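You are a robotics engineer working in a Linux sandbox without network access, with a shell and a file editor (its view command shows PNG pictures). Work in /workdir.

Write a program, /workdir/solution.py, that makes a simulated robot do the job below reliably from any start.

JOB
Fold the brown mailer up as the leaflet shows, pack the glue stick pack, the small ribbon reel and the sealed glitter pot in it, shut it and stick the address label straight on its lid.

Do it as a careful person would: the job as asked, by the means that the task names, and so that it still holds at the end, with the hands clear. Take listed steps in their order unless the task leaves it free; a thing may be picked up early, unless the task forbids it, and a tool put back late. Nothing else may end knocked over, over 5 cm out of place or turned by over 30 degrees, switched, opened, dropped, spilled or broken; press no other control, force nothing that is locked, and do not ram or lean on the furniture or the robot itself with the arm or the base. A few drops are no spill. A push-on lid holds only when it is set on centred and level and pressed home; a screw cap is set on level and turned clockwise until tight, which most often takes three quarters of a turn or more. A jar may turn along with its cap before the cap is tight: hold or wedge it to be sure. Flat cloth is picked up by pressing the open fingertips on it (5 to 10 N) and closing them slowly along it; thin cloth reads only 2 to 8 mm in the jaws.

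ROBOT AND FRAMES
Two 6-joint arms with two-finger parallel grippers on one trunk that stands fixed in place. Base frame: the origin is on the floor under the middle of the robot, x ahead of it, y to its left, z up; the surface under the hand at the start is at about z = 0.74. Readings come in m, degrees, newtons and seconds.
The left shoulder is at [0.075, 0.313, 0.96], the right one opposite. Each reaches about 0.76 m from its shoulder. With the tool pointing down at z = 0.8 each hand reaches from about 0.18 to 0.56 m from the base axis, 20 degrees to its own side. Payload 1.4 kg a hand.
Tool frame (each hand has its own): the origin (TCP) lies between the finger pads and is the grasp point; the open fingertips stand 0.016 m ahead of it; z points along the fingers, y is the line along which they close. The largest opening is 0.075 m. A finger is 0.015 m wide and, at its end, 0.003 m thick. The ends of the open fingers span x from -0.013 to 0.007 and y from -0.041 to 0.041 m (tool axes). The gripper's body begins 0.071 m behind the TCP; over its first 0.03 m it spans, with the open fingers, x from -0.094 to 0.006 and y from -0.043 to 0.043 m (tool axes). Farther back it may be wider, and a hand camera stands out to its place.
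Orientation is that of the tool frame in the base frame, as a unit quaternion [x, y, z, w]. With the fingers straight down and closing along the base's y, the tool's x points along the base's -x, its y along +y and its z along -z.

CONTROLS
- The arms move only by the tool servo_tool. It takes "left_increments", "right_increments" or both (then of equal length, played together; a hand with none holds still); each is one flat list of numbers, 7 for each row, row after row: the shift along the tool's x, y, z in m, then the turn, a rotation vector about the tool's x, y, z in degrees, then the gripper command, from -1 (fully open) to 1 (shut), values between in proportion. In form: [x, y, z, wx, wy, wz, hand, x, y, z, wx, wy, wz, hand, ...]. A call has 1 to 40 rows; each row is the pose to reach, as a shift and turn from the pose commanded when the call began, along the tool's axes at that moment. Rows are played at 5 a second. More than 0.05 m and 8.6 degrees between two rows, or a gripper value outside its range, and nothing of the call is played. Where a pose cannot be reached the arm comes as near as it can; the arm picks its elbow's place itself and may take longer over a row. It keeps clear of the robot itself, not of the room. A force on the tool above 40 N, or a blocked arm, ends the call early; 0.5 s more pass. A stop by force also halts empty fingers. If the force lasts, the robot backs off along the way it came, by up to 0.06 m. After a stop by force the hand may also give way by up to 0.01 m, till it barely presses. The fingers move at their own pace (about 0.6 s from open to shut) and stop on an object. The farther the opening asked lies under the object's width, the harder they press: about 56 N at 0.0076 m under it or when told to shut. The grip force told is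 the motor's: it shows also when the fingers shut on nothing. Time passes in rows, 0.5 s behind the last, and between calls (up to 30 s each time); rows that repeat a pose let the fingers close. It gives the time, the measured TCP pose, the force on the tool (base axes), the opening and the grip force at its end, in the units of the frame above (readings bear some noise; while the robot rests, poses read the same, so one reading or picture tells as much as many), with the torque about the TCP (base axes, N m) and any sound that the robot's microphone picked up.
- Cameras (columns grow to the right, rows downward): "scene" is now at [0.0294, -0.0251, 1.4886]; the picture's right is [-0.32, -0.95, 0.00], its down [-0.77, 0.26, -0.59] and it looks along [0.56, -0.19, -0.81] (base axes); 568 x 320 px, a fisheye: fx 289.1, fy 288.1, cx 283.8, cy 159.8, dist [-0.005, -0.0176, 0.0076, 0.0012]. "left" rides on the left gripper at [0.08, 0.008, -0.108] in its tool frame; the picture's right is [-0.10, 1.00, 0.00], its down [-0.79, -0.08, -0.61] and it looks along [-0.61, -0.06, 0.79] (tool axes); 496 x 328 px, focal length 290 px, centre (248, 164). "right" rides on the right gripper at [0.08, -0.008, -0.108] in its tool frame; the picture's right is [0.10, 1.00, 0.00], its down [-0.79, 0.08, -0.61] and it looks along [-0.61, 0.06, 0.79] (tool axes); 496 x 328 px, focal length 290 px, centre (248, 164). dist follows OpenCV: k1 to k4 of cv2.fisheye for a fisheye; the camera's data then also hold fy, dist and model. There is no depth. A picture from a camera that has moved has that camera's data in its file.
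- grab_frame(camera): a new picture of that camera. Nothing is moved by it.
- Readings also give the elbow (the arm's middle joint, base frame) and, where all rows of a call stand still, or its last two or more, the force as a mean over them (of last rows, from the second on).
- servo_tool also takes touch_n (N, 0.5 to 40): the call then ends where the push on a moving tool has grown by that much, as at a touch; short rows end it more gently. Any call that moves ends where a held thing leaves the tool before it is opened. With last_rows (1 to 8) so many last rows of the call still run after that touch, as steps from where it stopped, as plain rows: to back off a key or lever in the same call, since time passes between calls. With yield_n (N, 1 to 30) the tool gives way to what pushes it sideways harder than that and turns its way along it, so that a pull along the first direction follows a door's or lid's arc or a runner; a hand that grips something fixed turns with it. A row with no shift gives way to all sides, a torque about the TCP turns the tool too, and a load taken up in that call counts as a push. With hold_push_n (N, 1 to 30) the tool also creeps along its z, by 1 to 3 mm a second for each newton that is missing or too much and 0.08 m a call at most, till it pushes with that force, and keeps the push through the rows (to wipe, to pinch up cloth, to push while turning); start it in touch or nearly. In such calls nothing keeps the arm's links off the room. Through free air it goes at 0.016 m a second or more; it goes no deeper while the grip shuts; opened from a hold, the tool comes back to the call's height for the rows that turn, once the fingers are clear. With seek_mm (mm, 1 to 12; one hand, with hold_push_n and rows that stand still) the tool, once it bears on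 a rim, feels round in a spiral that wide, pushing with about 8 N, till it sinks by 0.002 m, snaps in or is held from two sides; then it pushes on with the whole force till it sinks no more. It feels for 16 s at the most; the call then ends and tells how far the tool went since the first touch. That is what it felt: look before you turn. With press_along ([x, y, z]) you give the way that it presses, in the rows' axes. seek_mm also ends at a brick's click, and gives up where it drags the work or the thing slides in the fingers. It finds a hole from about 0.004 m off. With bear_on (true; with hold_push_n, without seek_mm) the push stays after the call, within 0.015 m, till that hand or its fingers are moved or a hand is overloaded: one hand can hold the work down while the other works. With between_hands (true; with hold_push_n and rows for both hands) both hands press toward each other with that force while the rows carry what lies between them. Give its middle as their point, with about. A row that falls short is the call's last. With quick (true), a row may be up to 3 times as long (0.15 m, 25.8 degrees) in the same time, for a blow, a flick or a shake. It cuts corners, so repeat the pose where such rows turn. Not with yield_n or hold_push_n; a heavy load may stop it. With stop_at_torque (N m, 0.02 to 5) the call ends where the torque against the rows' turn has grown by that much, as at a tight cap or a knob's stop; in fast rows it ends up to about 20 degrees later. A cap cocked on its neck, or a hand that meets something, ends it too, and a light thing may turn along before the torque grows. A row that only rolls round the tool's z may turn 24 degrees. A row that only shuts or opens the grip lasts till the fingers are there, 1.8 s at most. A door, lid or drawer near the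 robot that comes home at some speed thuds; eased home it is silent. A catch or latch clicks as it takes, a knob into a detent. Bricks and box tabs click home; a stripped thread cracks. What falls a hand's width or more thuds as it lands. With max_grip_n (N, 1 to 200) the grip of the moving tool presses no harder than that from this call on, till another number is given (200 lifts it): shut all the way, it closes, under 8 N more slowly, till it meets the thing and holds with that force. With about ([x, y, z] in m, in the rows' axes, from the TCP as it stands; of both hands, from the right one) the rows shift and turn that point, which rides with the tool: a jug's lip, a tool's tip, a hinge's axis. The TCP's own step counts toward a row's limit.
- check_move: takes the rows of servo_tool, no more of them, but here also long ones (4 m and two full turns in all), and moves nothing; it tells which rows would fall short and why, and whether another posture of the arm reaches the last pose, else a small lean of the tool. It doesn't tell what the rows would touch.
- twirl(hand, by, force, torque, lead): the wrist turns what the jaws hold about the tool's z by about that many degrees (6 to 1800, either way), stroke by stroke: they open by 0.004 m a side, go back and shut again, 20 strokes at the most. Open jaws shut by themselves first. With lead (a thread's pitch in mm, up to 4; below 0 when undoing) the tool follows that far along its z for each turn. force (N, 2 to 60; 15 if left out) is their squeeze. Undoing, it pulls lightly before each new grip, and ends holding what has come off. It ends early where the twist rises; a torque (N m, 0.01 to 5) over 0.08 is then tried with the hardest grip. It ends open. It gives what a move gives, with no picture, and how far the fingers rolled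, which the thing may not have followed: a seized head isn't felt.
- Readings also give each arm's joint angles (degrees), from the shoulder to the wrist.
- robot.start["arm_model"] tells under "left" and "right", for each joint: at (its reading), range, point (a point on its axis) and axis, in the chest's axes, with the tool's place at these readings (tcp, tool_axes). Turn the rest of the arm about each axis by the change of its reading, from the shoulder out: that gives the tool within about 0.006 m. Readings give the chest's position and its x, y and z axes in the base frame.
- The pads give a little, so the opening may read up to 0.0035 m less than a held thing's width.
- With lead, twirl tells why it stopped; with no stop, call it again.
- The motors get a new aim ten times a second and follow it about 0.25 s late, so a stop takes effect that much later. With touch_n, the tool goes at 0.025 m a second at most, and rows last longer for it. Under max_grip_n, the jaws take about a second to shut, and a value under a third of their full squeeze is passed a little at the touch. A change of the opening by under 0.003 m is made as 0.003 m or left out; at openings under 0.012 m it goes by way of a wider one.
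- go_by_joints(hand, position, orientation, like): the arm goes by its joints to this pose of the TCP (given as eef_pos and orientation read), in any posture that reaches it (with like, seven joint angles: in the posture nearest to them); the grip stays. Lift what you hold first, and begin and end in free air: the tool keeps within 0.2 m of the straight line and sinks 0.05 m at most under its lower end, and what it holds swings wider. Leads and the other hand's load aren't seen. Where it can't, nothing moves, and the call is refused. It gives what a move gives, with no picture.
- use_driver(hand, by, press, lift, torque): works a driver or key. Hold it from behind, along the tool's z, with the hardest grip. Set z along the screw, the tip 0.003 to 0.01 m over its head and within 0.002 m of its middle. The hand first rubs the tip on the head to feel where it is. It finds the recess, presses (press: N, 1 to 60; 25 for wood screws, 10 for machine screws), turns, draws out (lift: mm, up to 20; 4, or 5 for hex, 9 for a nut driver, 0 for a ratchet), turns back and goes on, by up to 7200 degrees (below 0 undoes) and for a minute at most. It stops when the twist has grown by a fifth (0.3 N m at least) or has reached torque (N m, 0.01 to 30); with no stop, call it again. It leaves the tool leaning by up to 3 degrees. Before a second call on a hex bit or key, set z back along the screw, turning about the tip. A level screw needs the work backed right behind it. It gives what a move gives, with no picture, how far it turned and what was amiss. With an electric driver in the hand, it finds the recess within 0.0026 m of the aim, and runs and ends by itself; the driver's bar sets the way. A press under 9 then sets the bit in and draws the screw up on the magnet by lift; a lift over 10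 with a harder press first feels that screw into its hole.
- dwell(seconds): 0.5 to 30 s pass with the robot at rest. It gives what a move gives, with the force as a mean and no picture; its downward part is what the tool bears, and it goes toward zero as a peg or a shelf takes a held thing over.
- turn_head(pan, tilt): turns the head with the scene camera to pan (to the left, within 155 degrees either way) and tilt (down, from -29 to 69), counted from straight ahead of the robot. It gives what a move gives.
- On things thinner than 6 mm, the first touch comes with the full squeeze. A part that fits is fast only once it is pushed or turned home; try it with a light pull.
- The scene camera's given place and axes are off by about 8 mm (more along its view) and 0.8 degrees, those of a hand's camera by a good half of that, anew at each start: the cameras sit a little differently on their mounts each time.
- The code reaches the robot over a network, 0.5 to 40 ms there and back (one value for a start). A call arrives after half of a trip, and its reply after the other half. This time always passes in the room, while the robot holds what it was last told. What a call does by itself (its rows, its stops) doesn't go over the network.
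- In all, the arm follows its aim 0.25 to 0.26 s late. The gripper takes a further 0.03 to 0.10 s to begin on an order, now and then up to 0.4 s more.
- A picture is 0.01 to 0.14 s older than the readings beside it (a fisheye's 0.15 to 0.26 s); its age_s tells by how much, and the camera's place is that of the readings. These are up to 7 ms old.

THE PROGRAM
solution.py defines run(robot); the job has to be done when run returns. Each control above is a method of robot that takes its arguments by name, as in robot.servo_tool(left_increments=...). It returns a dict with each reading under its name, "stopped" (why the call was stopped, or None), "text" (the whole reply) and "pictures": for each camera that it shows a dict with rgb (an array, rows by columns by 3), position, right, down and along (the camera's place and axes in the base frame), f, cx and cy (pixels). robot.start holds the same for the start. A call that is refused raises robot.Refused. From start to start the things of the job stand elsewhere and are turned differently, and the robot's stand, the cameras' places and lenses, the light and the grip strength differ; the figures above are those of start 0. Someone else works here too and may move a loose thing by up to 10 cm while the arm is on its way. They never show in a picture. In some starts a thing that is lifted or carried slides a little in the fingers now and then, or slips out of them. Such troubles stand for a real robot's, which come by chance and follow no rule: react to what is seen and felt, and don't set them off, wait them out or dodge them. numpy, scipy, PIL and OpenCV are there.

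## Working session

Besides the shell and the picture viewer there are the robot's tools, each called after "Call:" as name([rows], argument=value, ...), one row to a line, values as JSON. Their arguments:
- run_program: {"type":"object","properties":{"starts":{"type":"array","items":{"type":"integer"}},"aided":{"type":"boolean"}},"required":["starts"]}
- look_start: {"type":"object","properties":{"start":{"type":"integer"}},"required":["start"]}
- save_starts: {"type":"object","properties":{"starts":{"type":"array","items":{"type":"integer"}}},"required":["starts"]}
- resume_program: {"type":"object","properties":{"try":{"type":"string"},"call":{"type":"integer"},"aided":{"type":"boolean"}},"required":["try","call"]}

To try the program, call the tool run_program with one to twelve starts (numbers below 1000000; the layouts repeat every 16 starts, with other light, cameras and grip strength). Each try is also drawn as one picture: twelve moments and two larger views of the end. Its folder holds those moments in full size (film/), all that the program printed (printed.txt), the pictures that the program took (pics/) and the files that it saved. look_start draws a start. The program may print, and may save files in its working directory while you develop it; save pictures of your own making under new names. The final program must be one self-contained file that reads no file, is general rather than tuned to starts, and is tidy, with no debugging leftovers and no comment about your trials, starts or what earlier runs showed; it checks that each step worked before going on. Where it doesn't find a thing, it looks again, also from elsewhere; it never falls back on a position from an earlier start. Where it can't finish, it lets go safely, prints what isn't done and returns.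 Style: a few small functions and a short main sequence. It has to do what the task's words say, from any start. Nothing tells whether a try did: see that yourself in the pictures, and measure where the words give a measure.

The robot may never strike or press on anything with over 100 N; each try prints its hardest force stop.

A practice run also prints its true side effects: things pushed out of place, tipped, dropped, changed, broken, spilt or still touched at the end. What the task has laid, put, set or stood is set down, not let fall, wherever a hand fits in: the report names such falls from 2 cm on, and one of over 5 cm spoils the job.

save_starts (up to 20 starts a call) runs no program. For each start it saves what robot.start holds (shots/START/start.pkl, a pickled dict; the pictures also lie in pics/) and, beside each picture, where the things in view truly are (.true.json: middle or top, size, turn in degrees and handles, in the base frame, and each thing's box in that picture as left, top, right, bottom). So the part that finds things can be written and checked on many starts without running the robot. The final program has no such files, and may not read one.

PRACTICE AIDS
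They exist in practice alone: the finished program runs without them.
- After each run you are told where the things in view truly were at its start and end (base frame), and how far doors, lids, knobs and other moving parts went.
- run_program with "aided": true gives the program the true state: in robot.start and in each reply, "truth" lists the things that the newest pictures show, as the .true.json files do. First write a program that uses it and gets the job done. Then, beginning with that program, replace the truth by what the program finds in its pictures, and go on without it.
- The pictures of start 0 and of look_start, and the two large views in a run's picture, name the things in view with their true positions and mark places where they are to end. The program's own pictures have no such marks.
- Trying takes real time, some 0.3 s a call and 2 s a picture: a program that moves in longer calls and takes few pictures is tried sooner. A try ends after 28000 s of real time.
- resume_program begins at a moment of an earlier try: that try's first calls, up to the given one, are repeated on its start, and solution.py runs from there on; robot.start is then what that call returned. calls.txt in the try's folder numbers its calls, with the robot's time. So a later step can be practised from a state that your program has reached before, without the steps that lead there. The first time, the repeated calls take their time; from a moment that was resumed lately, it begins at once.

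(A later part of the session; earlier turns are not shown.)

```bash
cd /workdir && cat src/30_mailer.py src/50_rig.py
```

```text
# ---------------------------------------------------------------- the mailer

Panel = namedtuple('Panel', 'parent crease way outline')
HALF_CARD = 0.0015


def mailer_panels():
    """Each panel's parent, a point of its crease, the way it points and its outline, all as it lies flat."""
    middle = {
        'base': (None, 0, 0, [(88.5, -51.5), (88.5, 51.5)]),
        'front': ('base', -51.5, -1, [(0, -94), (8.5, -98.5), (11, -104.5), (85, -104.5), (85, -51.5)]),
        'back': ('base', 51.5, 1, [(85, 51.5), (85, 104.5)]),
        'lid': ('back', 104.5, 1, [(77, 104.5), (77, 204)]),
        'flap': ('lid', 204, 1, [(73, 204), (73, 233), (70, 241), (64, 248), (54, 252)])}
    ear = [(85, 53), (131, 53), (131, 86.5), (106, 101), (85, 101.5)]
    sides = {
        'front ear': ('front', 85, [(u, -v) for u, v in ear[::-1]]),
        'back ear': ('back', 85, ear),
        'outer': ('base', 88.5, [(88.5, -52), (141.5, -52), (141.5, 52), (88.5, 52)]),
        'top': ('outer', 141.5, [(141.5, -48.3), (148, -48.3), (148, 48.3), (141.5, 48.3)]),
        'inner': ('top', 148, [(148, -48.3), (197, -45.7), (197, 45.7), (148, 48.3)]),
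        'wing': ('lid', 77, [(77, 106.5), (88, 109), (100, 118), (112, 133), (121.5, 150), (121.5, 181), (77, 201)])}
    panels = {name: (parent, (0, v), (0, way), half + [(-a, b) for a, b in half[::-1] if a])
              for name, (parent, v, way, half) in middle.items()}
    for hand, s in SIDE.items():
        for name, (parent, u, outline) in sides.items():
            panels[f'{hand} {name}'] = (f'{hand} {parent}' if parent in sides else parent, (-s * u, 0), (-s, 0),
                                        [(-s * a, b) for a, b in outline[::-s]])
    return {name: Panel(parent, np.r_[crease, 1.5] / 1000, np.r_[way, 0.], np.array([(u, v, 1.5) for u, v in outline]) / 1000)
            for name, (parent, crease, way, outline) in panels.items()}


PANELS = mailer_panels()
NAMES = list(PANELS)
CREASES = NAMES[1:]


def carries(crease, name):
    return name is not None and (name == crease or carries(crease, PANELS[name].parent))


def panel_map():
    """Which panel covers each square millimetre of the flat blank; -1 for none."""
    cells = np.full((600, 600), -1, np.int16)
    for k, panel in enumerate(PANELS.values()):
        cv2.fillPoly(cells, [np.int32(np.round(panel.outline[:, :2] * 1000 + 300))], k)
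    return cells


def panel_at(flat):
    cell = np.int32(np.clip(np.round(flat[..., :2] * 1000 + 300), 0, 599))
    return PANEL_MAP[cell[..., 1], cell[..., 0]]


def rim_points(spacing=0.007):
    """Points along all panel outlines: the panel, the place, the outward direction and whether the card is cut there."""
    found = []
    for k, panel in enumerate(PANELS.values()):
        for a, b in zip(panel.outline, np.roll(panel.outline, -1, 0)):
            count = int(np.linalg.norm(b - a) / spacing) + 1
            for t in (np.arange(count) + 0.5) / count:
                point, out = a + t * (b - a), np.cross(unit(b - a), Z)
                beyond = panel_at(point + 0.002 * out)
                found.append((k, point, out, beyond < 0 or NAMES[beyond] != panel.parent and PANELS[NAMES[beyond]].parent != NAMES[k]))
    return [np.array(column) for column in zip(*found)]


PANEL_MAP = panel_map()
RIM_PANEL, RIM_POINT, RIM_OUT, RIM_CUT = rim_points()
RIM_CARRIED = np.array([[carries(crease, name) for crease in CREASES] for name in NAMES])[RIM_PANEL]


def fold(pose, angles):
    """Each panel's turn and shift from flat to base coordinates, and the twists of x, y, yaw and all creases."""
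    placed = {'base': (spin(pose[2] * Z), np.array([*pose[:2], TABLE]))}
    axes, points = [Z], [placed['base'][1]]
    for name, angle in zip(CREASES, angles):
        panel = PANELS[name]
        R, t = placed[panel.parent]
        axis = np.array([panel.way[1], -panel.way[0], 0])
        bent = R @ spin(axis * angle)
        axes.append(R @ axis)
        points.append(t + R @ panel.crease)
        placed[name] = bent, points[-1] - bent @ panel.crease
    R, t = map(np.array, zip(*placed.values()))
    return R, t, np.vstack([shifts(np.array([X, Y])), turns(np.array(axes), np.array(points))])


def first_hit(R, t, eye, points):
    """The panel that the ray from the eye through each point meets first; -1 for none."""
    start = np.einsum('kji,kj->ki', R, eye - t)[:, None]
    rays = (points - eye) @ R
    reach = (HALF_CARD * (1 + np.sign(start[..., 2] - HALF_CARD)) - start[..., 2]) / (rays[..., 2] + 1e-12)
    met = (panel_at(start + reach[..., None] * rays) == np.arange(len(R))[:, None]) & (reach > 0)
    return np.where(met.any(0), np.where(met, reach, np.inf).argmin(0), -1)



# ---------------------------------------------------------------- moving and looking

OPEN = 0.075
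FRICTION = np.array([.2, .25, .25, .2, .3, .2])  # degrees by which each joint trails its command
FLEX = 0.00025                                   # metres per newton by which the links bend, unseen by the readings
Way = namedtuple('Way', 'tip R opening force step', defaults=(0., np.zeros(3), 0.04))


def raised(way, height):
    return Way(way.tip + height * Z, way.R, way.opening)


def backed(way, distance):
    return Way(way.tip - distance * way.R[:, 2], way.R, way.opening)


def touching(point, R, toward=-Z, force=0 * Z, step=0.015):
    """The way that puts the shut fingers' foremost corner, toward a direction, on this point."""
    x, y, _ = np.tanh(R.T @ toward / 0.1)
    return Way(point - R @ [0.0075 * x - 0.0025, 0.003 * y, 0], R, 0., force, step)


def leg(hand, start, end, count):
    """Poses from one set of joint angles to another, with the fingertips on a straight line if that is in reach."""
    poses = [forward(hand, q)[:2] for q in np.linspace(start, end, count + 1)]
    straight = [(tip, R) for tip, (_, R) in zip(np.linspace(poses[0][0], poses[-1][0], count + 1), poses)]
    return straight if all(joints(hand, *pose)[1] > 1 for pose in straight[1:-1]) else poses


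def too_far(poses, step):
    return any(np.linalg.norm(b[0] - a[0]) > step or np.linalg.norm(spin_between(a[1], b[1])) > 8 for a, b in zip(poses, poses[1:]))


class Rig:
    """The robot, moved in true coordinates, and what its pictures have told."""

    def __init__(self, robot):
        self.robot, self.reply, self.known, self.clicks, self.head = robot, robot.start, Estimate(), 0, (0, 0)
        self.lag = {hand: np.zeros(6) for hand in SIDE}
        self.aim = {hand: joints(hand, *self.read(hand))[0] for hand in SIDE}
        self.opening, self.room = {hand: OPEN for hand in SIDE}, None

    def read(self, hand):
        R = Rotation.from_quat(self.reply[f'{hand}_orientation']).as_matrix()
        return np.array(self.reply[f'{hand}_eef_pos']) + TIP * R[:, 2], R

    def pose(self, hand):
        return as_it_is(hand, self.known.state[ARM[hand]], *self.read(hand))[:2]

    def width(self, hand):
        return self.reply[f'{hand}_grip_width']

    def command(self, hand, way):
        return command_for(hand, self.known.state[ARM[hand]], way.tip + FLEX * way.force, way.R, way.force)

    def reaches(self, hand, ways, margin=3):
        return all(self.command(hand, way)[1] > margin for way in ways)

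    def ease(self, hand, ways):
        """How well these ways are in reach: the degrees left to the joints or the millimetres to the stand, up to 20."""
        return min(20, *(min(self.command(hand, way)[1], 1000 * gap_to_stand(hand, *way[:3]) - 15) for way in ways))

    def settle(self, *hands):
        """Take the commanded pose from the readings, of hands that rest in free air."""
        for hand in hands:
            self.aim[hand] = joints(hand, *self.read(hand))[0] + self.lag[hand]

    def move(self, paths, **options):
        """Take one hand or both through equally many ways."""
        if not all(self.reaches(hand, ways, 0) for hand, ways in paths.items()):
            raise Trouble('a pose is out of reach')
        rows = {hand: [(*forward(hand, self.aim[hand])[:2], None)] for hand in paths}
        for ways in zip(*paths.values()):
            legs = {}
            for hand, way in zip(paths, ways):
                q = self.command(hand, way)[0]
                self.lag[hand] = np.clip(q - self.aim[hand] + 2 * self.lag[hand], -FRICTION, FRICTION)
                legs[hand], self.aim[hand] = (self.aim[hand], q + self.lag[hand]), q + self.lag[hand]
            count = 1
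            while any(too_far(leg(hand, *legs[hand], count), way.step) for hand, way in zip(paths, ways)):
                count += 1
            for hand, way in zip(paths, ways):
                rows[hand] += [(*pose, way.opening) for pose in leg(hand, *legs[hand], count)[1:]]
        for first in range(0, max(map(len, rows.values())) - 1, 40):
            self.play({hand: rows[hand][first:first + 41] for hand in paths}, options)

    def play(self, rows, options):
        increments = {}
        for hand, ((tip0, R0, _), *rest) in rows.items():
            increments[f'{hand}_increments'] = [
                float(value) for tip, R, opening in rest for value in
                (*(R0.T @ (tip - TIP * R[:, 2] - tip0) + TIP * Z), *spin_between(R0, R), 1 - 2 * opening / OPEN)]
        try:
            self.reply = self.robot.servo_tool(**increments, **options)
        except self.robot.Refused as refusal:
            self.settle(*rows)
            raise Trouble(f'a move was refused: {refusal}')
        self.clicks += 'click' in self.reply['text']
        self.opening.update({hand: poses[-1][2] for hand, poses in rows.items()})
        if self.reply['stopped'] or 'out of reach' in self.reply['text']:
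            self.lag = {hand: np.zeros(6) for hand in SIDE}
            self.settle(*SIDE)
            why = self.reply['stopped'] or 'out of reach'
            raise (Slip if 'left the tool' in why else Trouble)(f'a move ended early: {why}')

    def arrive(self, paths):
        """A move that ends in free air."""
        self.move(paths)
        self.settle(*paths)

    def grip(self, hand, opening, **options):
        """Open or shut the jaws where they are. Tells how far they stay apart."""
        pose = forward(hand, self.aim[hand])[:2]
        self.play({hand: [(*pose, opening)] * 2}, options)
        return self.width(hand)

    def wait(self, seconds):
        self.reply = self.robot.dwell(seconds=seconds)

    def turn_head(self, pan, tilt):
        if np.abs(np.subtract(self.head, (pan, tilt))).max() > 1:
            self.reply, self.head = self.robot.turn_head(pan=float(pan), tilt=float(tilt)), (pan, tilt)
            self.wait(0.5)

    def view(self, camera):
        self.reply = {**self.reply, **self.robot.grab_frame(camera=camera)}
        return make_view(camera, self.reply['pictures'][camera], {hand: self.read(hand) for hand in SIDE},
                         {hand: self.width(hand) for hand in SIDE})

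    def look(self, camera):
        return self.known.take_in(self.view(camera))

    def glance(self, hand):
        """Check a hand's place against the mailer from close by."""
        self.known.doubt(POSE, (0.002, 0.002, 1))
        self.look(hand)

    def spot(self, camera, thing, near, reach, tilt=0):
        return sight(self.known.state, self.view(camera), thing, np.asarray(near), reach, tilt)

    def mailer(self, hand='right'):
        return Place(self.known.pose, -SIDE[hand])


class Place:
    """The mailer's axes on the table; with u mirrored, the left hand can do as the right one does."""

    def __init__(self, pose, mirror=1):
        self.origin, self.axes = np.array([*pose[:2], TABLE]), spin(pose[2] * Z) * [mirror, 1, 1]
        self.u, self.v = self.axes.T[:2]

    def at(self, u, v, w=0.):
        return self.origin + self.axes @ [u, v, w]

    def tool(self, lean_u, lean_v, camera):
        """A tool that leans toward +u and +v, with its camera toward a bearing counted from u."""
        return frame(-self.axes @ np.r_[np.tan(np.radians([lean_u, lean_v])), 1], self.axes @ [cosd(camera), sind(camera), 0])


def between(x, xs, rows):
    """Rows of numbers, given at the places xs, interpolated at x."""
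    return np.array([np.interp(x, xs, column) for column in np.transpose(rows)])


def leaning(heading, lean, tilt=0):
    """A tool that leans toward its camera, which points to this heading, and is tilted about that direction."""
    return spin(heading * Z) @ spin(tilt * X) @ Place([0, 0, 0]).tool(lean, 0, 0)


def from_shoulder(hand, point, lean, sideways=0, roll=0):
    """A tool at this point that leans toward its shoulder and sideways; at no roll its camera is on the shoulder's side."""
    back = shoulder(hand) - point
    return Place([0, 0, np.degrees(np.arctan2(back[1], back[0]))]).tool(lean, sideways * SIDE[hand], roll * SIDE[hand])


def come_down(rig, ways, height=0.09):
    """Bring hands to just above these ways."""
    rig.arrive({hand: [raised(way, height), raised(way, 0.012)] for hand, way in ways.items()})


def press(rig, hand, way, newtons):
    pressing = way._replace(force=-newtons * Z, step=0.012)
    rig.move({hand: [way._replace(step=0.004), pressing]})
    return pressing


def insist(rig, hand, ways, hold=None):
    """Go through these ways even if card that gives way between the jaws is taken for a slip."""
    for way in ways:
        paths = {hand: [way]}
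        for _ in range(3):
            try:
                rig.move(paths)
                break
            except Slip:
                paths.update({OTHER[hand]: [hold]} if hold else {})


def let_go(rig, ways, height=0.09):
    rig.arrive({hand: [way._replace(force=0 * Z, step=0.02), raised(way, height)] for hand, way in ways.items()})


def park(rig, *hands, wide=False):
    """Lift these hands and take them to their own sides, where their cameras see the mailer, or far out of the way."""
    paths = {}
    for hand in hands:
        if wide:
            spot = np.array([0.22, 0.52 * SIDE[hand], 0.95])
            R = from_shoulder(hand, spot, 0, 0, 45)
        else:
            spot = np.array([0.27, np.clip(rig.known.pose[1], -0.1, 0.03) + 0.23 * SIDE[hand], 0.99])
            R = leaning(125 * SIDE[hand], 35)
        tip, now = rig.pose(hand)
        lifted, parked = Way(tip + max(0, 0.87 - tip[2]) * Z, now, rig.opening[hand]), Way(spot, R, rig.opening[hand])
        paths[hand] = [lifted if rig.reaches(hand, [lifted]) else parked, parked, parked._replace(opening=0.)]
    rig.arrive(paths)


def retreat(rig):
    """Let go of any card, and draw the hands back along their fingers."""
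    for hand in SIDE:
        tip, R = rig.pose(hand)
        here = Way(tip, R, 0.02 if 0.001 < rig.width(hand) < 0.012 else rig.opening[hand], step=0.02)
        if tip[2] < 0.94:
            away = [way for way in (backed(here, 0.08), raised(here, 0.06), backed(here, 0.03)) if rig.reaches(hand, [way])]
            rig.arrive({hand: [here] * rig.reaches(hand, [here]) + away[:1]})


def find_mailer(rig, yaws):
    """Search the table for the mailer, turned to one of these yaws."""
    for pan, tilt in (0, 62), (-12, 58), (12, 58):
        rig.turn_head(pan, tilt)
        view = rig.view('scene')
        for _ in range(2):
            rig.known.reset(POSE, search_pose(rig.known.state, view, yaws)[POSE], (0.008, 0.008, 3))
        if rig.known.take_in(view):
            return view
    raise Trouble('the mailer is not to be seen')


def locate(rig):
    """Fit the mailer anew in the scene camera's picture; search for it if it has been moved."""
    rig.turn_head(0, 62)
    rig.known.doubt(POSE, (0.006, 0.006, 3))
    if not rig.look('scene'):
        park(rig, *SIDE, wide=True)
        find_mailer(rig, rig.known.pose[2] + np.arange(-60, 61, 5))
    return rig.mailer()


def survey(rig, creases):
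    """Measure these creases and the mailer's pose with all three cameras."""
    park(rig, *SIDE)
    rig.turn_head(0, 62)
    views = [rig.view(camera) for camera in ('scene', *SIDE)]
    rig.known.doubt(POSE, (0.006, 0.006, 3))
    rig.known.measure(views, creases)
    if sum(rig.known.take_in(view) for view in views) < 2:
        locate(rig)


def viewing_way(rig, hand, target, lean, sideways, roll):
    """A way from which the hand's camera sees the target, drawn toward the shoulder till it is in reach."""
    for nearer in np.arange(0, 0.3, 0.02):
        point = target + nearer * unit((shoulder(hand) - target) * [1, 1, 0])
        R = from_shoulder(hand, point, lean, sideways, roll)
        ray = R @ unit(np.array([-0.35, 0, 1]))
        way = Way(point + 0.1 * Z - 0.06 * ray * [1, 1, 0] / max(0.5, -ray[2]), R, OPEN)
        if rig.reaches(hand, [way], 8):
            return way
    raise Trouble('the mailer is out of reach')


def calibrate(rig, hand):
    """Learn the arm's errors from pictures of the flat blank in several postures."""
    views = []
    for posture in (10, 0, 0), (30, 0, 95), (20, 30, 60), (20, -25, -60), (35, 0, -95):
        rig.arrive({hand: [viewing_way(rig, hand, rig.mailer().at(0, 0.04), *posture)]})
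        views.append(rig.view(hand))
        if not rig.known.take_in(views[-1]):
            park(rig, hand)
            locate(rig)
    rig.known.take_in_fingertips(views)
    park(rig, hand)
```

```bash
cd /workdir && cat src/60_shift.py src/70_fold.py
```

```text
# ---------------------------------------------------------------- sliding the blank about

class Room:
    """Where the table is free, from a picture of it with the flat blank."""
    CELL, CORNER = 0.004, np.array([0.1, -0.6])

    def __init__(self, state, view):
        cells = np.stack(np.meshgrid(np.arange(190), np.arange(300), indexing='ij'), -1) * self.CELL + self.CORNER
        table, camera, mailer = np.dstack([cells, np.full(cells.shape[:2], TABLE)]), true_camera(state, view)[0], Place(state[POSE])
        pixels = project(view.picture, camera, table)
        light = np.log(np.nan_to_num(sample(view.light, pixels)) + 10)
        tint = np.nan_to_num(sample(view.brown / (view.light + 10), pixels))
        hidden = cv2.dilate(np.uint8(panel_at((table - mailer.origin) @ mailer.axes) >= 0), np.ones((7, 7))) > 0
        hidden |= behind_arms(state, view, camera[0], table.reshape(-1, 3)).reshape(hidden.shape)
        middle = ~hidden & (np.linalg.norm(cells - [0.45, -0.05], axis=2) < 0.25)
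        plain = (np.abs(tint - np.median(tint[middle])) < 0.1) & (np.abs(light - np.median(light[middle])) < 0.5)
        plain &= np.hypot(*np.gradient(cv2.GaussianBlur(light, (0, 0), 0.7))) < 0.05
        on_table = (plain & ~hidden)[:, 75:225].sum(1) > 0.4 * (~hidden)[:, 75:225].sum(1)
        first = min(60, np.convolve(on_table, np.ones(6), 'valid').argmax())
        taken = ~plain & ~hidden
        taken[:first + 4] = False
        taken = cv2.morphologyEx(np.uint8(taken), cv2.MORPH_OPEN, np.ones((2, 2)))
        self.edge = self.CORNER[0] + first * self.CELL
        self.distance = cv2.distanceTransform(1 - taken, cv2.DIST_L2, 5) * self.CELL

    def clearance(self, points):
        cell = np.int32(np.clip((points[..., :2] - self.CORNER) / self.CELL + 0.5, 0, np.array(self.distance.shape) - 1))
        return self.distance[cell[..., 0], cell[..., 1]]

    def place_for(self, outline, yaw, wish):
        """The pose nearest to the one wished at which these points (u, v) are clear of other things."""
        places = np.array([(x, y) for x in np.arange(max(0.33, self.edge + 0.06), 0.46, 0.01) for y in np.arange(-0.25, 0.2, 0.01)])
        lack = np.maximum(0, 0.02 - self.clearance(places[:, None] + outline @ spin(yaw * Z)[:2, :2].T))
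        return np.r_[places[np.argmin(np.linalg.norm(places - wish, axis=1) + 20 * lack.mean(1) + 5 * lack.max(1))], yaw]


OUTER = np.flatnonzero(np.all([panel_at(RIM_POINT + 0.02 * RIM_OUT @ spin(a * Z)) < 0 for a in (-50, 0, 50)], axis=0))
CENTRE = np.r_[np.argwhere(PANEL_MAP >= 0).mean(0)[::-1] / 1000 - 0.3, 0]
DRAG_RADIUS = 0.115  # the mean distance of the blank's friction from its centre


def strokes():
    """Pushes on the flat blank: the rim point, the pole about which the blank then turns, and the turn."""
    found = []
    for k in OUTER[::2]:
        for push in -RIM_OUT[k] @ np.array([spin(a * Z) for a in (-10, 0, 10)]):
            lever = np.cross(RIM_POINT[k] - CENTRE, push)[2] + 1e-6
            pole = CENTRE + np.cross(Z, push) * DRAG_RADIUS ** 2 / lever
            reach = np.linalg.norm(RIM_POINT[k] - pole) * np.sign(lever)
            found += [(k, pole, np.degrees(length / reach)) for length in (0.025, 0.05, 0.08, 0.12, 0.17, 0.23)
                      if length < 0.09 + abs(lever)]
    return found


def pivoted(pose, pole, turn):
    return np.r_[(Place(pose).at(*pole) - spin((pose[2] + turn) * Z) @ pole)[:2], pose[2] + turn]


def misses(poses, goal):
    """How far poses are from the goal, with a degree of yaw counted as 1.5 mm."""
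    centres = [p[..., 0] + 1j * (p[..., 1] + CENTRE[1] * np.exp(1j * np.radians(p[..., 2]))) for p in (poses, goal)]
    return np.hypot(np.abs(centres[0] - centres[1]), 0.0015 * wrap(poses[..., 2] - goal[2]))


def followed(poses, changes):
    """Poses after changes that are given in their own axes."""
    shift = (changes[..., 0] + 1j * changes[..., 1]) * np.exp(1j * np.radians(poses[..., 2]))
    return poses + np.stack(np.broadcast_arrays(shift.real, shift.imag, changes[..., 2]), -1)


def pushing_ways(rig, poses, k):
    """A hand and its fingertip's ways along the table that push this rim point through the poses."""
    room = rig.room
    clear = [room.clearance(RIM_POINT[OUTER] @ Place(pose).axes.T + Place(pose).origin).min() for pose in poses]
    spots = [(poses[0], 0.014)] + [(pose, 0.004) for pose in poses]
    tips = np.array([Place(pose).at(*(RIM_POINT[k] + gap * RIM_OUT[k])[:2]) for pose, gap in spots])
    pushes = unit(np.gradient(tips, axis=0))
    if min(clear) < min(0.008, clear[0]) or room.clearance(tips).min() < 0.03 or tips[:, 0].min() < max(room.edge + 0.015, 0.25):
        return None
    for lean in 0, 15, 30, 40:
        for hand in sorted(SIDE, key=lambda hand: -SIDE[hand] * tips[0, 1]):
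            ways = [touching(tip, from_shoulder(hand, tip, lean, 0, 90), force=0.7 * push - 1.5 * Z, step=0.006) for tip, push in zip(tips, pushes)]
            if all(way.R[:, 2] @ push > -0.1 for way, push in zip(ways, pushes)) and rig.reaches(hand, [*ways, raised(ways[0], 0.09)], 5):
                return hand, ways


def turn_flat_blank(rig, goal):
    """Push the blank by its rim till it lies near the goal, each time by the best first of two strokes."""
    pushes = strokes()
    changes = np.array([pivoted(np.zeros(3), pole, turn) for _, pole, turn in pushes])
    for _ in range(10):
        pose = rig.known.pose
        if misses(pose, goal) < 0.025:
            return
        ends = followed(pose, changes)
        later = misses(followed(ends[:, None], changes[::5]), goal).min(1)
        for best in np.argsort(0.4 * misses(ends, goal) + np.minimum(misses(ends, goal), later + 0.01)):
            k, pole, turn = pushes[best]
            plan = pushing_ways(rig, [pivoted(pose, pole, part) for part in np.linspace(0, turn, 7)], k)
            if plan:
                break
        else:
            break
        hand, ways = plan
        come_down(rig, {hand: ways[0]})
        rig.move({hand: [ways[0]._replace(force=0 * Z, step=0.004), *ways]})
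        let_go(rig, {hand: ways[-1]})
        park(rig, hand)
        rig.known.reset(POSE, ends[best], (0.01, 0.01, 5))
        locate(rig)
    if misses(rig.known.pose, goal) > 0.05:
        raise Trouble('the blank could not be turned')


# ---------------------------------------------------------------- bending creases

class Hinge:
    """A point of a crease, with the directions of its panel when flat and when folded square."""

    def __init__(self, rig, crease, at=0., angles=None):
        panel, known = PANELS[crease], rig.known
        R, t, _ = fold(known.pose, [(angles or {}).get(name, known.angle(name)) for name in CREASES])
        R, t = R[NAMES.index(panel.parent)], t[NAMES.index(panel.parent)]
        self.point = R @ (panel.crease + at * np.abs(np.cross(panel.way, Z))) + t
        self.flat, self.square = R @ panel.way, R @ Z
        self.crease, self.length = crease, np.ptp(panel.outline @ np.cross(panel.way, Z))

    def along(self, angle):
        return cosd(angle) * self.flat + sind(angle) * self.square

    def push(self, angle, radius, R, effort=1., gap=0., opening=0.):
        """The way in which a fingertip holds the panel at this angle from its outer side; of open fingers, the rear one."""
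        normal = self.along(angle + 90)
        force = effort * CREASE_STIFFNESS * self.length * (0.45 * angle + 5.5) / radius * normal
        way = touching(self.point + radius * self.along(angle) - (HALF_CARD + gap) * normal, R, normal, force)
        return way._replace(tip=way.tip - (opening / 2 + 0.003 * (opening > 0)) * self.outer(R), opening=opening)

    def outer(self, R):
        return R[:, 1] * np.sign(R[:, 1] @ self.flat)


CREASE_STIFFNESS = 0.0367  # N m per degree of spring-back and metre of crease
LEANING = 76               # the back wall rests at this angle till the side walls are rolled
KEPT = 0.6                 # the part of a bend that stays after it has been held


def bear(rig, hand, way, direction):
    """Push on along a direction till the soft arm has truly come to this way."""
    extra = 0.
    for _ in range(3):
        lack = (way.tip + FLEX * way.force - rig.pose(hand)[0]) @ direction
        if abs(lack) < 0.0015:
            break
        extra = np.clip(extra + 1.2 * lack, -0.025, 0.025)
        rig.move({hand: [way._replace(tip=way.tip + extra * direction)]})


def edge_way(hinge, R, opening, radius, angle, height=0., force=0 * Z, step=0.012):
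    """The way that puts the outer finger's pad at a panel's edge."""
    return Way(hinge.point + radius * hinge.along(angle) + (height - HALF_CARD) * Z - opening / 2 * hinge.outer(R), R, opening, force, step)


def lift_edge(rig, hand, hinge, R, opening, radius, newtons, top):
    """Press a pad against the edge of a panel that lies flat, and lead it up along its arc by friction."""
    way = lambda *args, **options: edge_way(hinge, R, opening, *args, **options)
    rig.move({hand: [way(radius + 0.012, 0, -0.005, step=0.004)]})
    floor = (rig.pose(hand)[0] - way(radius, 0).tip)[2]
    lifted = lambda angle, lift: way(radius, angle, floor, lift * hinge.along(angle + 90) - newtons * hinge.along(angle))
    ways = [way(radius + 0.012, 0, floor), way(radius - 0.004, 0, floor - 0.001, step=0.004), lifted(0, -1)]
    rig.move({hand: ways + [lifted(angle, 0.27 * newtons * min(1, angle / 20)) for angle in range(10, top + 1, 10)]})
    for lift in 0.32, 0.36, 0.4, 0.45:
        out = rig.pose(hand)[0] - way(0, 0, floor).tip
        if out[2] > radius * sind(top - 10):
            break
        rig.move({hand: [lifted(top, lift * newtons)]})
    return floor


def ease_edge(rig, hand, hinge, R, opening, radius, newtons, top, floor):
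    """Let a lifted edge spring back, and take the pad off it."""
    angles = np.linspace(top, KEPT * top, 4)
    ways = [edge_way(hinge, R, opening, radius, a, floor, part * (2 * hinge.along(a + 90) - newtons * hinge.along(a)))
            for a, part in zip(angles, (1, 0.7, 0.4, 0))]
    off = edge_way(hinge, R, opening, radius + 0.015, angles[-1])
    rig.arrive({hand: [*ways[1:], off, raised(off, 0.03)]})


def start_back_wall(rig):
    """Hold the back wall down and lift the blank's front edge, which leaves the base standing off the table."""
    mailer, hinge = rig.mailer(), Hinge(rig, 'back', 0.03)
    hinge.flat = -hinge.flat
    hold, R = touching(mailer.at(0.03, 0.085, 0.003), mailer.tool(0, 30, 0)), mailer.tool(0, -6, 0)
    come_down(rig, {'right': hold, 'left': edge_way(hinge, R, 0.03, 0.168, 0)})
    press(rig, 'right', hold, 18)
    floor = lift_edge(rig, 'left', hinge, R, 0.03, 0.156, 8, 60)
    rig.wait(6)
    ease_edge(rig, 'left', hinge, R, 0.03, 0.156, 8, 60, floor)
    let_go(rig, {'right': hold})
    rig.known.expect('back', 30, 8)


def bend(rig, hand, hinge, way, start, top, seconds=10):
    """Lead a panel along these ways to the top angle, hold it there, and let it spring back."""
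    rig.move({hand: [way(angle, effort=min(1, (angle - start + 5) / 25)) for angle in np.linspace(start, top, 12)]})
    bear(rig, hand, way(top), hinge.along(top + 90))
    rig.wait(seconds)
    ways = [way(top - (1 - KEPT) * top * part, effort=1 - part) for part in np.linspace(0.2, 1, 5)]
    ways.append(way(KEPT * top, effort=0, gap=0.015))
    rig.arrive({hand: [*ways, backed(ways[-1], 0.07)]})
    rig.known.expect(hinge.crease, KEPT * top, 6)


def bend_back_wall(rig, top=147):
    """Hold the base and push the back wall over from behind."""
    hold = touching(rig.mailer().at(0, -0.035, 0.003), rig.mailer().tool(0, -52, 0))
    come_down(rig, {'left': hold}, 0.12)
    press(rig, 'left', hold, 13)
    mailer, hinge, now = locate(rig), Hinge(rig, 'back'), rig.known.angle('back')

    def way(angle, effort=1., gap=0.):
        radius = np.interp(angle, (45, 70, 90, 110, 135), (0.18, 0.115, 0.09, 0.07, 0.056))
        R = mailer.tool(0, np.interp(angle, (38, 58, 112), (40, 62, 10)), 0)
        push = hinge.push(angle, radius, R, effort * np.interp(angle, (138, 148), (1, 1.7)), gap)
        return push._replace(force=push.force - np.interp(angle, (130, 145), (0.35, 0.1)) * np.linalg.norm(push.force) * hinge.along(angle))

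    first = way(now, effort=0, gap=0.023)
    rig.arrive({'right': [backed(first, 0.12), backed(first, 0.04), first]})
    bend(rig, 'right', hinge, way, now, top)
    rig.arrive({'left': [hold._replace(step=0.02), backed(hold, 0.06)]})
    rig.known.expect('lid', 0, 4)
    for hand in SIDE:
        rig.known.expect(f'{hand} back ear', -25, 4)


def start_front_wall(rig):
    """Put a finger under the front wall while the base stands off the table, press the base down and lift the wall a little."""
    mailer, hinge = rig.mailer(), Hinge(rig, 'front', 0.03)
    hold = touching(mailer.at(0.03, 0.01, 0.003), mailer.tool(0, 25, 0))
    way = lambda angle, **options: hinge.push(angle, 0.04, mailer.tool(0, -55, 0), **options)
    first = way(14, effort=0)
    rig.arrive({'left': [backed(first, 0.12), backed(first, 0.06), first], 'right': [raised(hold, h) for h in (0.09, 0.05, 0.03)]})
    press(rig, 'right', hold, 18)
    bend(rig, 'left', hinge, way, 14, 38, 1)
    let_go(rig, {'right': hold})


def carry(rig, goal):
    """Take the mailer by its standing flap and slide it to the goal."""
    start, back = rig.known.pose, rig.known.angle('back')
    places = [Place(pose) for pose in np.linspace(start, [*goal[:2], start[2] + wrap(goal[2] - start[2])], 7)]
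    ways = [Way(place.at(0, 0.0515 + 0.177 * cosd(back), 0.177), place.tool(38, 0, 0), step=0.015) for place in places]
    first, last = ways[0]._replace(opening=OPEN), ways[-1]._replace(opening=0.04)
    rig.arrive({'right': [backed(first, 0.05), first]})
    if rig.grip('right', 0) < 0.001:
        raise Trouble('the flap was missed')
    rig.move({'right': [way._replace(tip=way.tip + 0.004 * Z) for way in ways] + ways[-1:]})
    rig.grip('right', last.opening)
    rig.arrive({'right': [backed(last, 0.05)]})
    rig.known.reset(POSE, goal, (0.006, 0.006, 4))
    park(rig, 'right')


def nudge(rig, hand, hinge, radius, R, end):
    """Push a wall to an angle at which the friction of its crease will keep it."""
    start = rig.known.angle(hinge.crease)
    sense = np.sign(end - start)

    def way(angle, gap=0., moment=0.):
        normal = sense * hinge.along(angle + 90)
        return touching(hinge.point + radius * hinge.along(angle) - (HALF_CARD + gap) * normal, R, normal, moment / radius * normal)

    first, last = way(start, 0.024), way(end, 0, 0.12)
    rig.arrive({hand: [backed(first, 0.06), first]})
    rig.move({hand: [way(start), last]})
    rig.arrive({hand: [first, backed(first, 0.06)]})
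    rig.known.expect(hinge.crease, end, 3)


def lean_lid(rig):
    hold = hold_base(rig, 'left', 12)
    nudge(rig, 'right', Hinge(rig, 'back', 0.05), 0.13, rig.mailer().tool(42, -30, 0), LEANING)
    let_go(rig, {'left': hold})


def bend_front_wall(rig, top=146):
    """Hold the base and push the front wall over with the pad of an open hand."""
    mailer, hinge, now = rig.mailer(), Hinge(rig, 'front', 0.065), rig.known.angle('front')
    hold = touching(mailer.at(0.082, 0.022, 0.003), mailer.tool(35, -3, 179))

    def way(angle, **options):
        push = hinge.push(angle, 0.042, mailer.tool(-32, -28, 180), opening=np.interp(angle, (40, 110), (0.05, 0.02)), **options)
        return push._replace(tip=push.tip + 0.011 * (hinge.along(angle) - hinge.along(max(angle, 62))))

    first = way(now, effort=0)
    first = first._replace(tip=first.tip + 0.012 * hinge.flat)
    outside = hold._replace(tip=hold.tip + 0.04 * mailer.u - 0.02 * mailer.v + 0.06 * Z)
    rig.arrive({'right': [raised(outside, 0.05), outside, raised(hold, 0.012)], 'left': [raised(first, h) for h in (0.1, 0.05, 0.02)]})
    press(rig, 'right', hold, 20)
    rig.move({'left': [first._replace(step=0.004)]})
    bend(rig, 'left', hinge, way, now, top)
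    rig.arrive({'right': [hold._replace(step=0.02), outside, raised(outside, 0.05)]})
    for hand in SIDE:
        rig.known.expect(f'{hand} front ear', -17, 4)


def hold_base(rig, hand, newtons=18):
    """Press the middle of the base down, from the hand's own side."""
    mailer = rig.mailer(hand)
    hold = touching(mailer.at(0.02, 0.005, 0.003), mailer.tool(35, -20, -10))
    come_down(rig, {hand: hold})
    return press(rig, hand, hold, newtons)


def bend_ear(rig, hand, wall, top=148):
    """Push an ear round its crease, low down so that its wall isn't bent back."""
    mailer, ear = rig.mailer(hand), f'{hand} {wall} ear'
    hinge, now = Hinge(rig, ear, 0.061 if wall == 'back' else -0.061), rig.known.angle(ear)
    tools = ((35, 0, 260), (30, -33, 207)) if wall == 'back' else ((16, -20, 220), (31, 4, 210))

    def way(angle, effort=1., gap=0.):
        push = hinge.push(angle, 0.036, mailer.tool(*between(angle, (-25, 140), tools)), 0.65 * effort, gap)
        return push._replace(force=push.force - effort * (angle > 90) * Z)

    first = way(now, effort=0, gap=0.016)
    rig.arrive({hand: [backed(first, 0.1), backed(first, 0.04), first]})
    bend(rig, hand, hinge, way, now, top)


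def square_walls(rig):
    """Push the back and front walls upright against their ears, with the base held."""
    mailer = rig.mailer()
    beside = Way(mailer.at(0.17, 0.02, 0.16), mailer.tool(40, 0, 0))
    rig.arrive({'right': [beside]})
    nudge(rig, 'right', Hinge(rig, 'back', 0.108), 0.112, beside.R, 97)
    rig.arrive({'right': [beside]})
    nudge(rig, 'right', Hinge(rig, 'front', 0.068), 0.044, mailer.tool(30, -14, 0), 96)
    for wall in 'front', 'back':
        rig.known.expect(wall, 89, 2)
```

```bash
cd /workdir && cat src/75_sides.py src/80_lid.py src/89_job.py
```

```text
# ---------------------------------------------------------------- rolling the side walls

def jaws(mailer, inner, outer, push=(0, 0), v=-11, forward=29):
    """The way that puts the two fingertips at these places (u, w, in mm) and pushes with this force (u, w)."""
    (u, w), (du, dw) = np.add(inner, outer) / 2000, np.subtract(outer, inner)
    return Way(mailer.at(u, v / 1000, w), mailer.tool(np.degrees(np.arctan2(-dw, du)), -forward, 270), np.hypot(du, dw) / 1000,
               push[0] * mailer.u + push[1] * Z, 0.01)


def start_side(rig, hand):
    """Hold a side wall down and tip the mailer toward it by the front wall, which leaves the side standing off the table."""
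    mailer, lifter, hinge = rig.mailer(hand), OTHER[hand], Hinge(rig, f'{hand} outer')
    hold = touching(mailer.at(0.13, -0.025, 0.003), mailer.tool(25, -32, 270))
    turns = [spin(angle * np.cross(Z, mailer.u)) for angle in np.linspace(0, 40, 6)]
    for lean in 40, 47, 54:
        tip, R = mailer.at(-0.045, -0.0515, 0.033), mailer.tool(-lean, 0, 180)
        ways = [Way(hinge.point + turn @ (tip - hinge.point), turn @ R, step=0.015) for turn in turns]
        if rig.reaches(lifter, ways):
            break
    beside = ways[0]._replace(opening=0.035)
    rig.arrive({hand: [raised(hold, 0.09), raised(hold, 0.012)], lifter: [raised(beside, 0.07), beside]})
    press(rig, hand, hold, 15)
    if rig.grip(lifter, 0) < 0.001:
        raise Trouble('the front wall was missed')
    rig.move({lifter: [way._replace(force=Z) for way in ways]})
    rig.wait(10)
    rig.move({lifter: ways[:2:-1]})
    let_go(rig, {hand: hold})
    rig.move({lifter: ways[2::-1]})
    rig.grip(lifter, beside.opening)
    let_go(rig, {lifter: beside}, 0.07)
    rig.known.expect(hinge.crease, 23, 5)


def raise_side(rig, hand):
    """Put a pad under the edge of the side wall and lift it nearly upright."""
    over = lambda mailer: Way(mailer.at(0.176, -0.02, 0.012), mailer.tool(8, -20, 270), 0.06)
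    rig.arrive({hand: [raised(over(rig.mailer(hand)), 0.09)]})
    rig.glance(hand)
    mailer, hinge = rig.mailer(hand), Hinge(rig, f'{hand} outer', -0.02)

    def way(angle, lean, opening, newtons=1.5):
        R, normal = mailer.tool(lean, -20, 270), hinge.along(angle + 90)
        pad = hinge.point + 0.092 * hinge.along(angle) - (HALF_CARD + 0.0165 * np.tan(np.radians(max(0, 90 - lean - angle)))) * normal
        return Way(pad - opening / 2 * hinge.outer(R), R, opening, newtons * normal, 0.012)

    rig.arrive({hand: [raised(over(mailer), 0.012)]})
    rig.move({hand: [way(22, 22, 0.06, 0), way(30, 32, 0.055), way(45, 35, 0.045), way(60, 25, 0.035), way(78, 5, 0.03), way(60, 25, 0.03, 0.5)]})


def crease_top(rig, hand):
    """Take the inner wall up to the outer one between the jaws, and bend the stiff crease there alone."""
    mailer, hinge = rig.mailer(hand), Hinge(rig, f'{hand} outer', -0.024)

    def way(outer, top, depth, opening=0., newtons=0.):
        tip = hinge.point + 0.053 * hinge.along(outer) + depth * hinge.along(outer + top)
        return Way(tip, mailer.tool(90 - outer - top, -20, 270), opening, newtons * hinge.along(outer + 90), 0.01)

    rig.move({hand: [way(42, 4, 0.03, 0.03), way(42, 2, 0.0025, 0.03)]})
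    if rig.grip(hand, 0) < 0.001:
        raise Trouble('the side wall was missed')
    for outer, top, n in (34, 20, -1.5), (24, 45, -2.5), (14, 78, -2.5):
        rig.move({hand: [way(outer, top, 0.003, 0, n)]})
    rig.move({hand: [way(40, 42, 0.003)]})
    rig.grip(hand, 0.025)
    rig.arrive({hand: [way(40, 42, 0.07, 0.025)]})
    rig.known.expect(f'{hand} outer', 40, 5)
    rig.known.expect(f'{hand} top', 42, 3)


def roll_side(rig, hand, hold):
    """Lead the inner wall over the ears and down, till its foot is between the jaws."""
    way = lambda *args: jaws(rig.mailer(hand), *args)
    first = way((165, 72), (174, 68))
    rig.arrive({hand: [raised(first, 0.045), first]})
    rig.move({hand: [way((135, 74), (153, 66)), way((108, 80), (135, 66), (-1, -0.5)), way((84, 68), (132, 32), (-1, -2))]})
    insist(rig, hand, [way((68, 70), (107, 36), (-2, -2)), way((54, 68), (91, 38), (-3, -2)), way((49, 52), (91, 30), (-1, -4)),
                       way((49, 30), (91, 22), (0, -3.5)), way((49, 14), (91, 14), (0, -2))], hold)


def seat_tab(rig, hand, hold):
    """Pinch the inner wall's foot to the outer wall, then draw it down so that its tab enters the slot. Tells where the wall stands."""
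    mailer, clicks = rig.mailer(hand), rig.clicks
    way = lambda *args: jaws(mailer, *args)
    for push in (6, -7), (7, -9), (5, -11):
        shut, drawn = way((81, 15), (91, 15))._replace(opening=0.), way((81, 13), (97, 13), push)
        insist(rig, hand, [way((60, 14), (91, 14)), shut], hold)
        wall = (rig.pose(hand)[0] - mailer.origin) @ mailer.u - 0.001
        insist(rig, hand, [drawn._replace(opening=0.), drawn, way((77, 11), (93, 11))], hold)
        if rig.clicks > clicks:
            break
    last = way((72, 11), (98, 11))
    rig.grip(hand, last.opening)
    rig.arrive({hand: [backed(last, 0.075)]})
    return wall


def click_tab(rig, hand, wall):
    mailer = rig.mailer(hand)
    top = touching(mailer.at(wall - 0.001, -0.005, 0.058), mailer.tool(0, -29, 270))
    rig.arrive({hand: [raised(top, 0.025), raised(top, 0.012)]})
    press(rig, hand, top, 9)
    let_go(rig, {hand: top}, 0.04)


# ---------------------------------------------------------------- the lid

def hold_middle(rig, hand):
    """Press the base down between the folded wings."""
    mailer = rig.mailer(hand)
    hold = touching(mailer.at(0.003, 0.012, 0.003), mailer.tool(25, -25, 0))
    rig.arrive({hand: [backed(hold, 0.16), backed(hold, 0.07), raised(hold, 0.012)]})
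    return press(rig, hand, hold, 18)


def bend_wing(rig, hand, hold):
    """Push a wing round with one finger and pinch it flat against the lid."""
    mailer = rig.mailer(hand)

    def way(angle, opening, effort=0., gap=0., radius=0.035):
        push = Hinge(rig, f'{hand} wing', 0.15).push(angle, radius, R, effort, gap)
        return push._replace(tip=push.tip + opening / 2 * R[:, 1] * np.sign(R[:, 1] @ mailer.v), opening=opening, step=0.015)

    for turn in 0, 5, 10:
        R = mailer.tool(45, -0.7 * turn, 180 + 1.4 * turn)
        if rig.reaches(hand, [way(0, 0.05), way(170, 0.)], 6):
            break
    rig.arrive({hand: [backed(way(0, 0.045, gap=0.016), 0.09)]})
    rig.glance(hand)
    rig.arrive({hand: [way(0, 0.045, gap=0.016)]})
    rig.move({hand: [way(0, 0.045), way(20, 0.045, 2), way(40, 0.045, 1.5, 0, 0.042)]})
    bear(rig, hand, way(40, 0.045, 1.5, 0, 0.042), -mailer.v)
    rig.move({hand: [way(70, 0.05, 0.9), way(95, 0.05, 0.8)]})
    insist(rig, hand, [way(120, 0.04, 0.4), way(145, 0.028), way(165, 0.014), way(168, 0.)], hold)
    last = way(85, 0.05, gap=0.012)
    insist(rig, hand, [way(145, 0.03), way(115, 0.045), last], hold)
    rig.arrive({hand: [backed(last, 0.08)]})
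    rig.known.expect(f'{hand} wing', 90, 3)


def hold_wall(rig, hand, newtons):
    """Press on the top of a side wall, clear of the lid."""
    aim = lambda mailer: touching(mailer.at(0.086, -0.02, 0.056), mailer.tool(32, -10, 270))
    rig.arrive({hand: [backed(aim(rig.mailer(hand)), 0.1), backed(aim(rig.mailer(hand)), 0.05)]})
    rig.glance(hand)
    hold = aim(rig.mailer(hand))
    rig.arrive({hand: [raised(hold, 0.012)]})
    rig.move({hand: [hold._replace(step=0.004), raised(hold, -0.004)._replace(step=0.004), hold._replace(force=-newtons * Z, step=0.012)]})
    if rig.pose(hand)[0][2] < hold.tip[2] - 0.02:
        raise Trouble('the finger slid off the side wall')
    return hold._replace(force=-newtons * Z, step=0.012)


def tilted(mailer, forward):
    """A tool that closes along v and leans to its own side, turned forward about the lid's crease."""
    return spin(forward * np.cross(mailer.v, Z)) @ mailer.tool(34, 0, 0)


def bend_flap(rig, hand):
    """Take the tuck flap between the jaws and turn it forward, while the lid leans back to make room for the arm."""
    def way(lid, flap, effort=0., opening=0.):
        hinge = Hinge(rig, 'flap', 0, {'lid': lid})
        return Way(hinge.point + 0.012 * hinge.along(flap), tilted(rig.mailer(hand), lid + flap), opening, -4 * effort * hinge.square, 0.015)

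    first, last = way(0, 0, opening=0.04), way(-40, 57, opening=0.03)
    rig.arrive({hand: [backed(first, 0.06), first]})
    if rig.grip(hand, 0) < 0.001:
        raise Trouble('the flap was missed')
    rig.move({hand: [way(0, 20, 0.7), way(-15, 60, 1), way(-42, 85, 1), way(-70, 100, 1)]})
    rig.wait(10)
    rig.move({hand: [way(-55, 80, 0.5), last._replace(opening=0.)]})
    rig.grip(hand, last.opening)
    rig.arrive({hand: [backed(last, 0.08)]})
    rig.known.expect('lid', -36, 5)
    rig.known.expect('flap', 57, 6)


def astride(rig, lid, flap, closing=0., inward=0., gap=0.):
    """The way that puts one fingertip on the flap and the other on the lid, or level behind it, and turns the lid with a force."""
    hinge = Hinge(rig, 'flap', -0.04, {'lid': lid})
    front = hinge.point + 0.034 * hinge.along(flap) - (HALF_CARD + gap) * hinge.along(flap + 90)
    across = hinge.point - 0.025 * hinge.flat - HALF_CARD * hinge.square - front
    across[2] = max(0, across[2])
    R = tilted(rig.mailer(), max(np.degrees(np.arcsin(unit(across)[2])), 5 - 0.6 * lid))
    return Way(front + across / 2 - 0.004 * R[:, 2], R, np.linalg.norm(across), closing * hinge.square - inward * hinge.flat, 0.015)


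def trace(rig, hand, ways, hold):
    """Go through these ways, each time making up for what the soft arm fell short of the one before."""
    extra = 0 * Z
    for way in ways:
        insist(rig, hand, [way._replace(tip=way.tip + extra)], hold)
        extra = np.clip(extra + 0.7 * (way.tip + FLEX * way.force - rig.pose(hand)[0]), -0.02, 0.02)


def tuck_flap(rig, hold):
    """Lower the lid by its flap, pinch the corner between them, and carry it down till the flap is inside the front wall."""
    way = lambda *args: astride(rig, *args)
    first = way(rig.known.angle('lid'), rig.known.angle('flap'), 0, 0, 0.012)
    first = first._replace(tip=first.tip + 0.015 * rig.mailer().v, opening=0.03)
    rig.arrive({'right': [backed(first, 0.07), first]})
    trace(rig, 'right', [way(-12, 63, 0.5, 0.3), way(8, 72, 0.5, 1), way(22, 85, 0.5, 1.7), way(24, 105, 0, 2.5), way(27, 122, 0.5, 2.5), *(way(lid, 123, 1.5, 2.5) for lid in (40, 52, 62))], hold)
    insist(rig, 'right', [way(67, 123, 2.5, 2.5), on_lid(rig, 68, 40, 0.033, 4), on_lid(rig, 69, 20, 0.035, 5), on_lid(rig, 72, 8, 0.05, 6)], hold)


def on_lid(rig, lid, forward, opening, newtons):
    """The way in which the rear fingertip presses the lid down at this angle."""
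    hinge, R = Hinge(rig, 'flap', -0.04, {'lid': lid}), tilted(rig.mailer(), forward)
    across = R[:, 1] * np.sign(R[:, 1] @ rig.mailer().v)
    return Way(hinge.point - 0.023 * hinge.flat - HALF_CARD * hinge.square - opening / 2 * across - 0.004 * R[:, 2], R, opening, -newtons * Z, 0.012)


def press_lid(rig):
    insist(rig, 'right', [on_lid(rig, 82, 8, 0.05, 8)])
    last = on_lid(rig, 90, 8, 0.05, 13)
    insist(rig, 'right', [last])
    rig.wait(10)
    let_go(rig, {'right': last}, 0.06)
    rig.known.expect('lid', 91, 3)
    rig.known.expect('flap', 90, 3)


# ---------------------------------------------------------------- the job

def beside(left, right):
    """Points (u, v) of the room that the side walls and the hands need beside the mailer."""
    return np.array([(u, v) for u in (-left, right) for v in np.arange(-0.06, 0.11, 0.02)])


def get_ready(rig):
    """Find the blank and the free room on the table, and learn the errors of both arms."""
    park(rig, *SIDE, wide=True)
    rig.known.state[POSE] = 0.42, -0.05, 0
    view = find_mailer(rig, range(0, 360, 5))
    rig.room = Room(rig.known.state, view)
    for hand in SIDE:
        calibrate(rig, hand)
    locate(rig)


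def start_walls(rig):
    """Turn the blank so that it lies between the hands, and give its back and front creases a first bend."""
    if rig.known.angle('back') < 12:
        outline = np.vstack([RIM_POINT[OUTER, :2], [(u, -0.14) for u in (-0.07, 0, 0.07)]])
        turn_flat_blank(rig, rig.room.place_for(outline, 180, np.array([0.38, 0.03])))
    start_back_wall(rig)
    start_front_wall(rig)


def fold_back_wall(rig):
    if rig.known.angle('back') < 80:
        bend_back_wall(rig)


def face_mailer(rig):
    """Turn the mailer's front to the robot, in a place with room on both sides."""
    goal = rig.room.place_for(beside(0.205, 0.24), -90, np.array([max(0.385, rig.room.edge + 0.075), -0.04]))
    if misses(rig.known.pose, goal) > 0.015:
        carry(rig, goal)


def fold_front_wall(rig):
    if rig.known.angle('back') > LEANING + 6:
        lean_lid(rig)
    if rig.known.angle('front') < 78:
        bend_front_wall(rig)


def fold_ears(rig, hand):
    hold = hold_base(rig, OTHER[hand], 20)
    for wall in 'back', 'front':
        if rig.known.angle(f'{hand} {wall} ear') < 70:
            bend_ear(rig, hand, wall)
    let_go(rig, {OTHER[hand]: hold})


def roll_wall(rig, hand):
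    """Raise a side wall, roll its inner wall over the ears and press the tab home."""
    angle, clicks = lambda panel: rig.known.angle(f'{hand} {panel}'), rig.clicks
    hold = hold_base(rig, OTHER[hand], 20)
    if angle('top') + angle('inner') < 30:
        raise_side(rig, hand)
        crease_top(rig, hand)
    if hand == 'right' and angle('outer') < 80:
        square_walls(rig)
    if angle('outer') < 80:
        roll_side(rig, hand, hold)
    click_tab(rig, hand, seat_tab(rig, hand, hold))
    let_go(rig, {OTHER[hand]: hold})
    for panel in 'outer', 'top', 'inner':
        rig.known.expect(f'{hand} {panel}', 90 if rig.clicks > clicks else 55, 1)
    if rig.clicks == clicks:
        raise Trouble('the tab did not click')


def fold_wing(rig, hand):
    hold = hold_middle(rig, OTHER[hand])
    bend_wing(rig, hand, hold)
    rig.arrive({OTHER[hand]: [hold._replace(force=0 * Z, step=0.02), backed(hold, 0.07), backed(hold, 0.16)]})


def fold_flap(rig):
    hold = hold_wall(rig, 'left', 14)
    bend_flap(rig, 'right')
    let_go(rig, {'left': hold}, 0.03)


def pack(rig, thing):
    lay_in(rig, thing, pick(rig, thing))


def shut(rig):
    hold = hold_wall(rig, 'left', 18)
    tuck_flap(rig, hold)
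    let_go(rig, {'left': hold}, 0.03)
    park(rig, 'left')
    press_lid(rig)


def stick_label(rig):
    lay_label(rig, *line_up_label(rig, peel_label(rig)))
    rub_label(rig)


# Each step names the creases that are measured after it, with the least angles that they have to show.
TRIES = 4
Step = namedtuple('Step', 'name action arguments goals')
JOB = [
    Step('starting the walls', start_walls, (), {'back': 20, 'front': 10}),
    Step('folding the back wall', fold_back_wall, (), {'back': 80}),
    Step('turning the mailer', face_mailer, (), {'back': 70}),
    Step('folding the front wall', fold_front_wall, (), {'back': 60, 'front': 78}),
    *(Step(f'folding the {hand} ears', fold_ears, (hand,), {'back': 60, 'front': 70, f'{hand} back ear': 70, f'{hand} front ear': 70})
      for hand in ('left', 'right')),
    *(step for hand in ('right', 'left') for step in (
        Step(f'starting the {hand} wall', start_side, (hand,), {f'{hand} outer': 14}),
        Step(f'rolling the {hand} wall', roll_wall, (hand,), {f'{hand} outer': 80, f'{hand} inner': 70}))),
    *(Step(f'folding the {hand} wing', fold_wing, (hand,), {'lid': -60, f'{hand} wing': 80}) for hand in ('right', 'left')),
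    Step('folding the tuck flap', fold_flap, (), {'lid': -60, 'flap': 35}),
    *(Step(f'packing the {thing.name}', pack, (thing,), {}) for thing in (PACK, REEL, POT)),
    Step('shutting the lid', shut, (), {'lid': 85}),
    Step('sticking the label on', stick_label, (), {'lid': 85})]


def carry_out(rig, step):
    """Do a step and look whether it worked; if not, back off and do it again."""
    trouble = None
    for _ in range(TRIES):
        try:
            if trouble:
                retreat(rig)
                survey(rig, step.goals)
            step.action(rig, *step.arguments)
            survey(rig, step.goals)
            for crease, least in step.goals.items():
                if rig.known.angle(crease) < least:
                    raise Trouble(f'the {crease} did not stay bent')
            return
        except Trouble as error:
            trouble = error
    raise trouble
```

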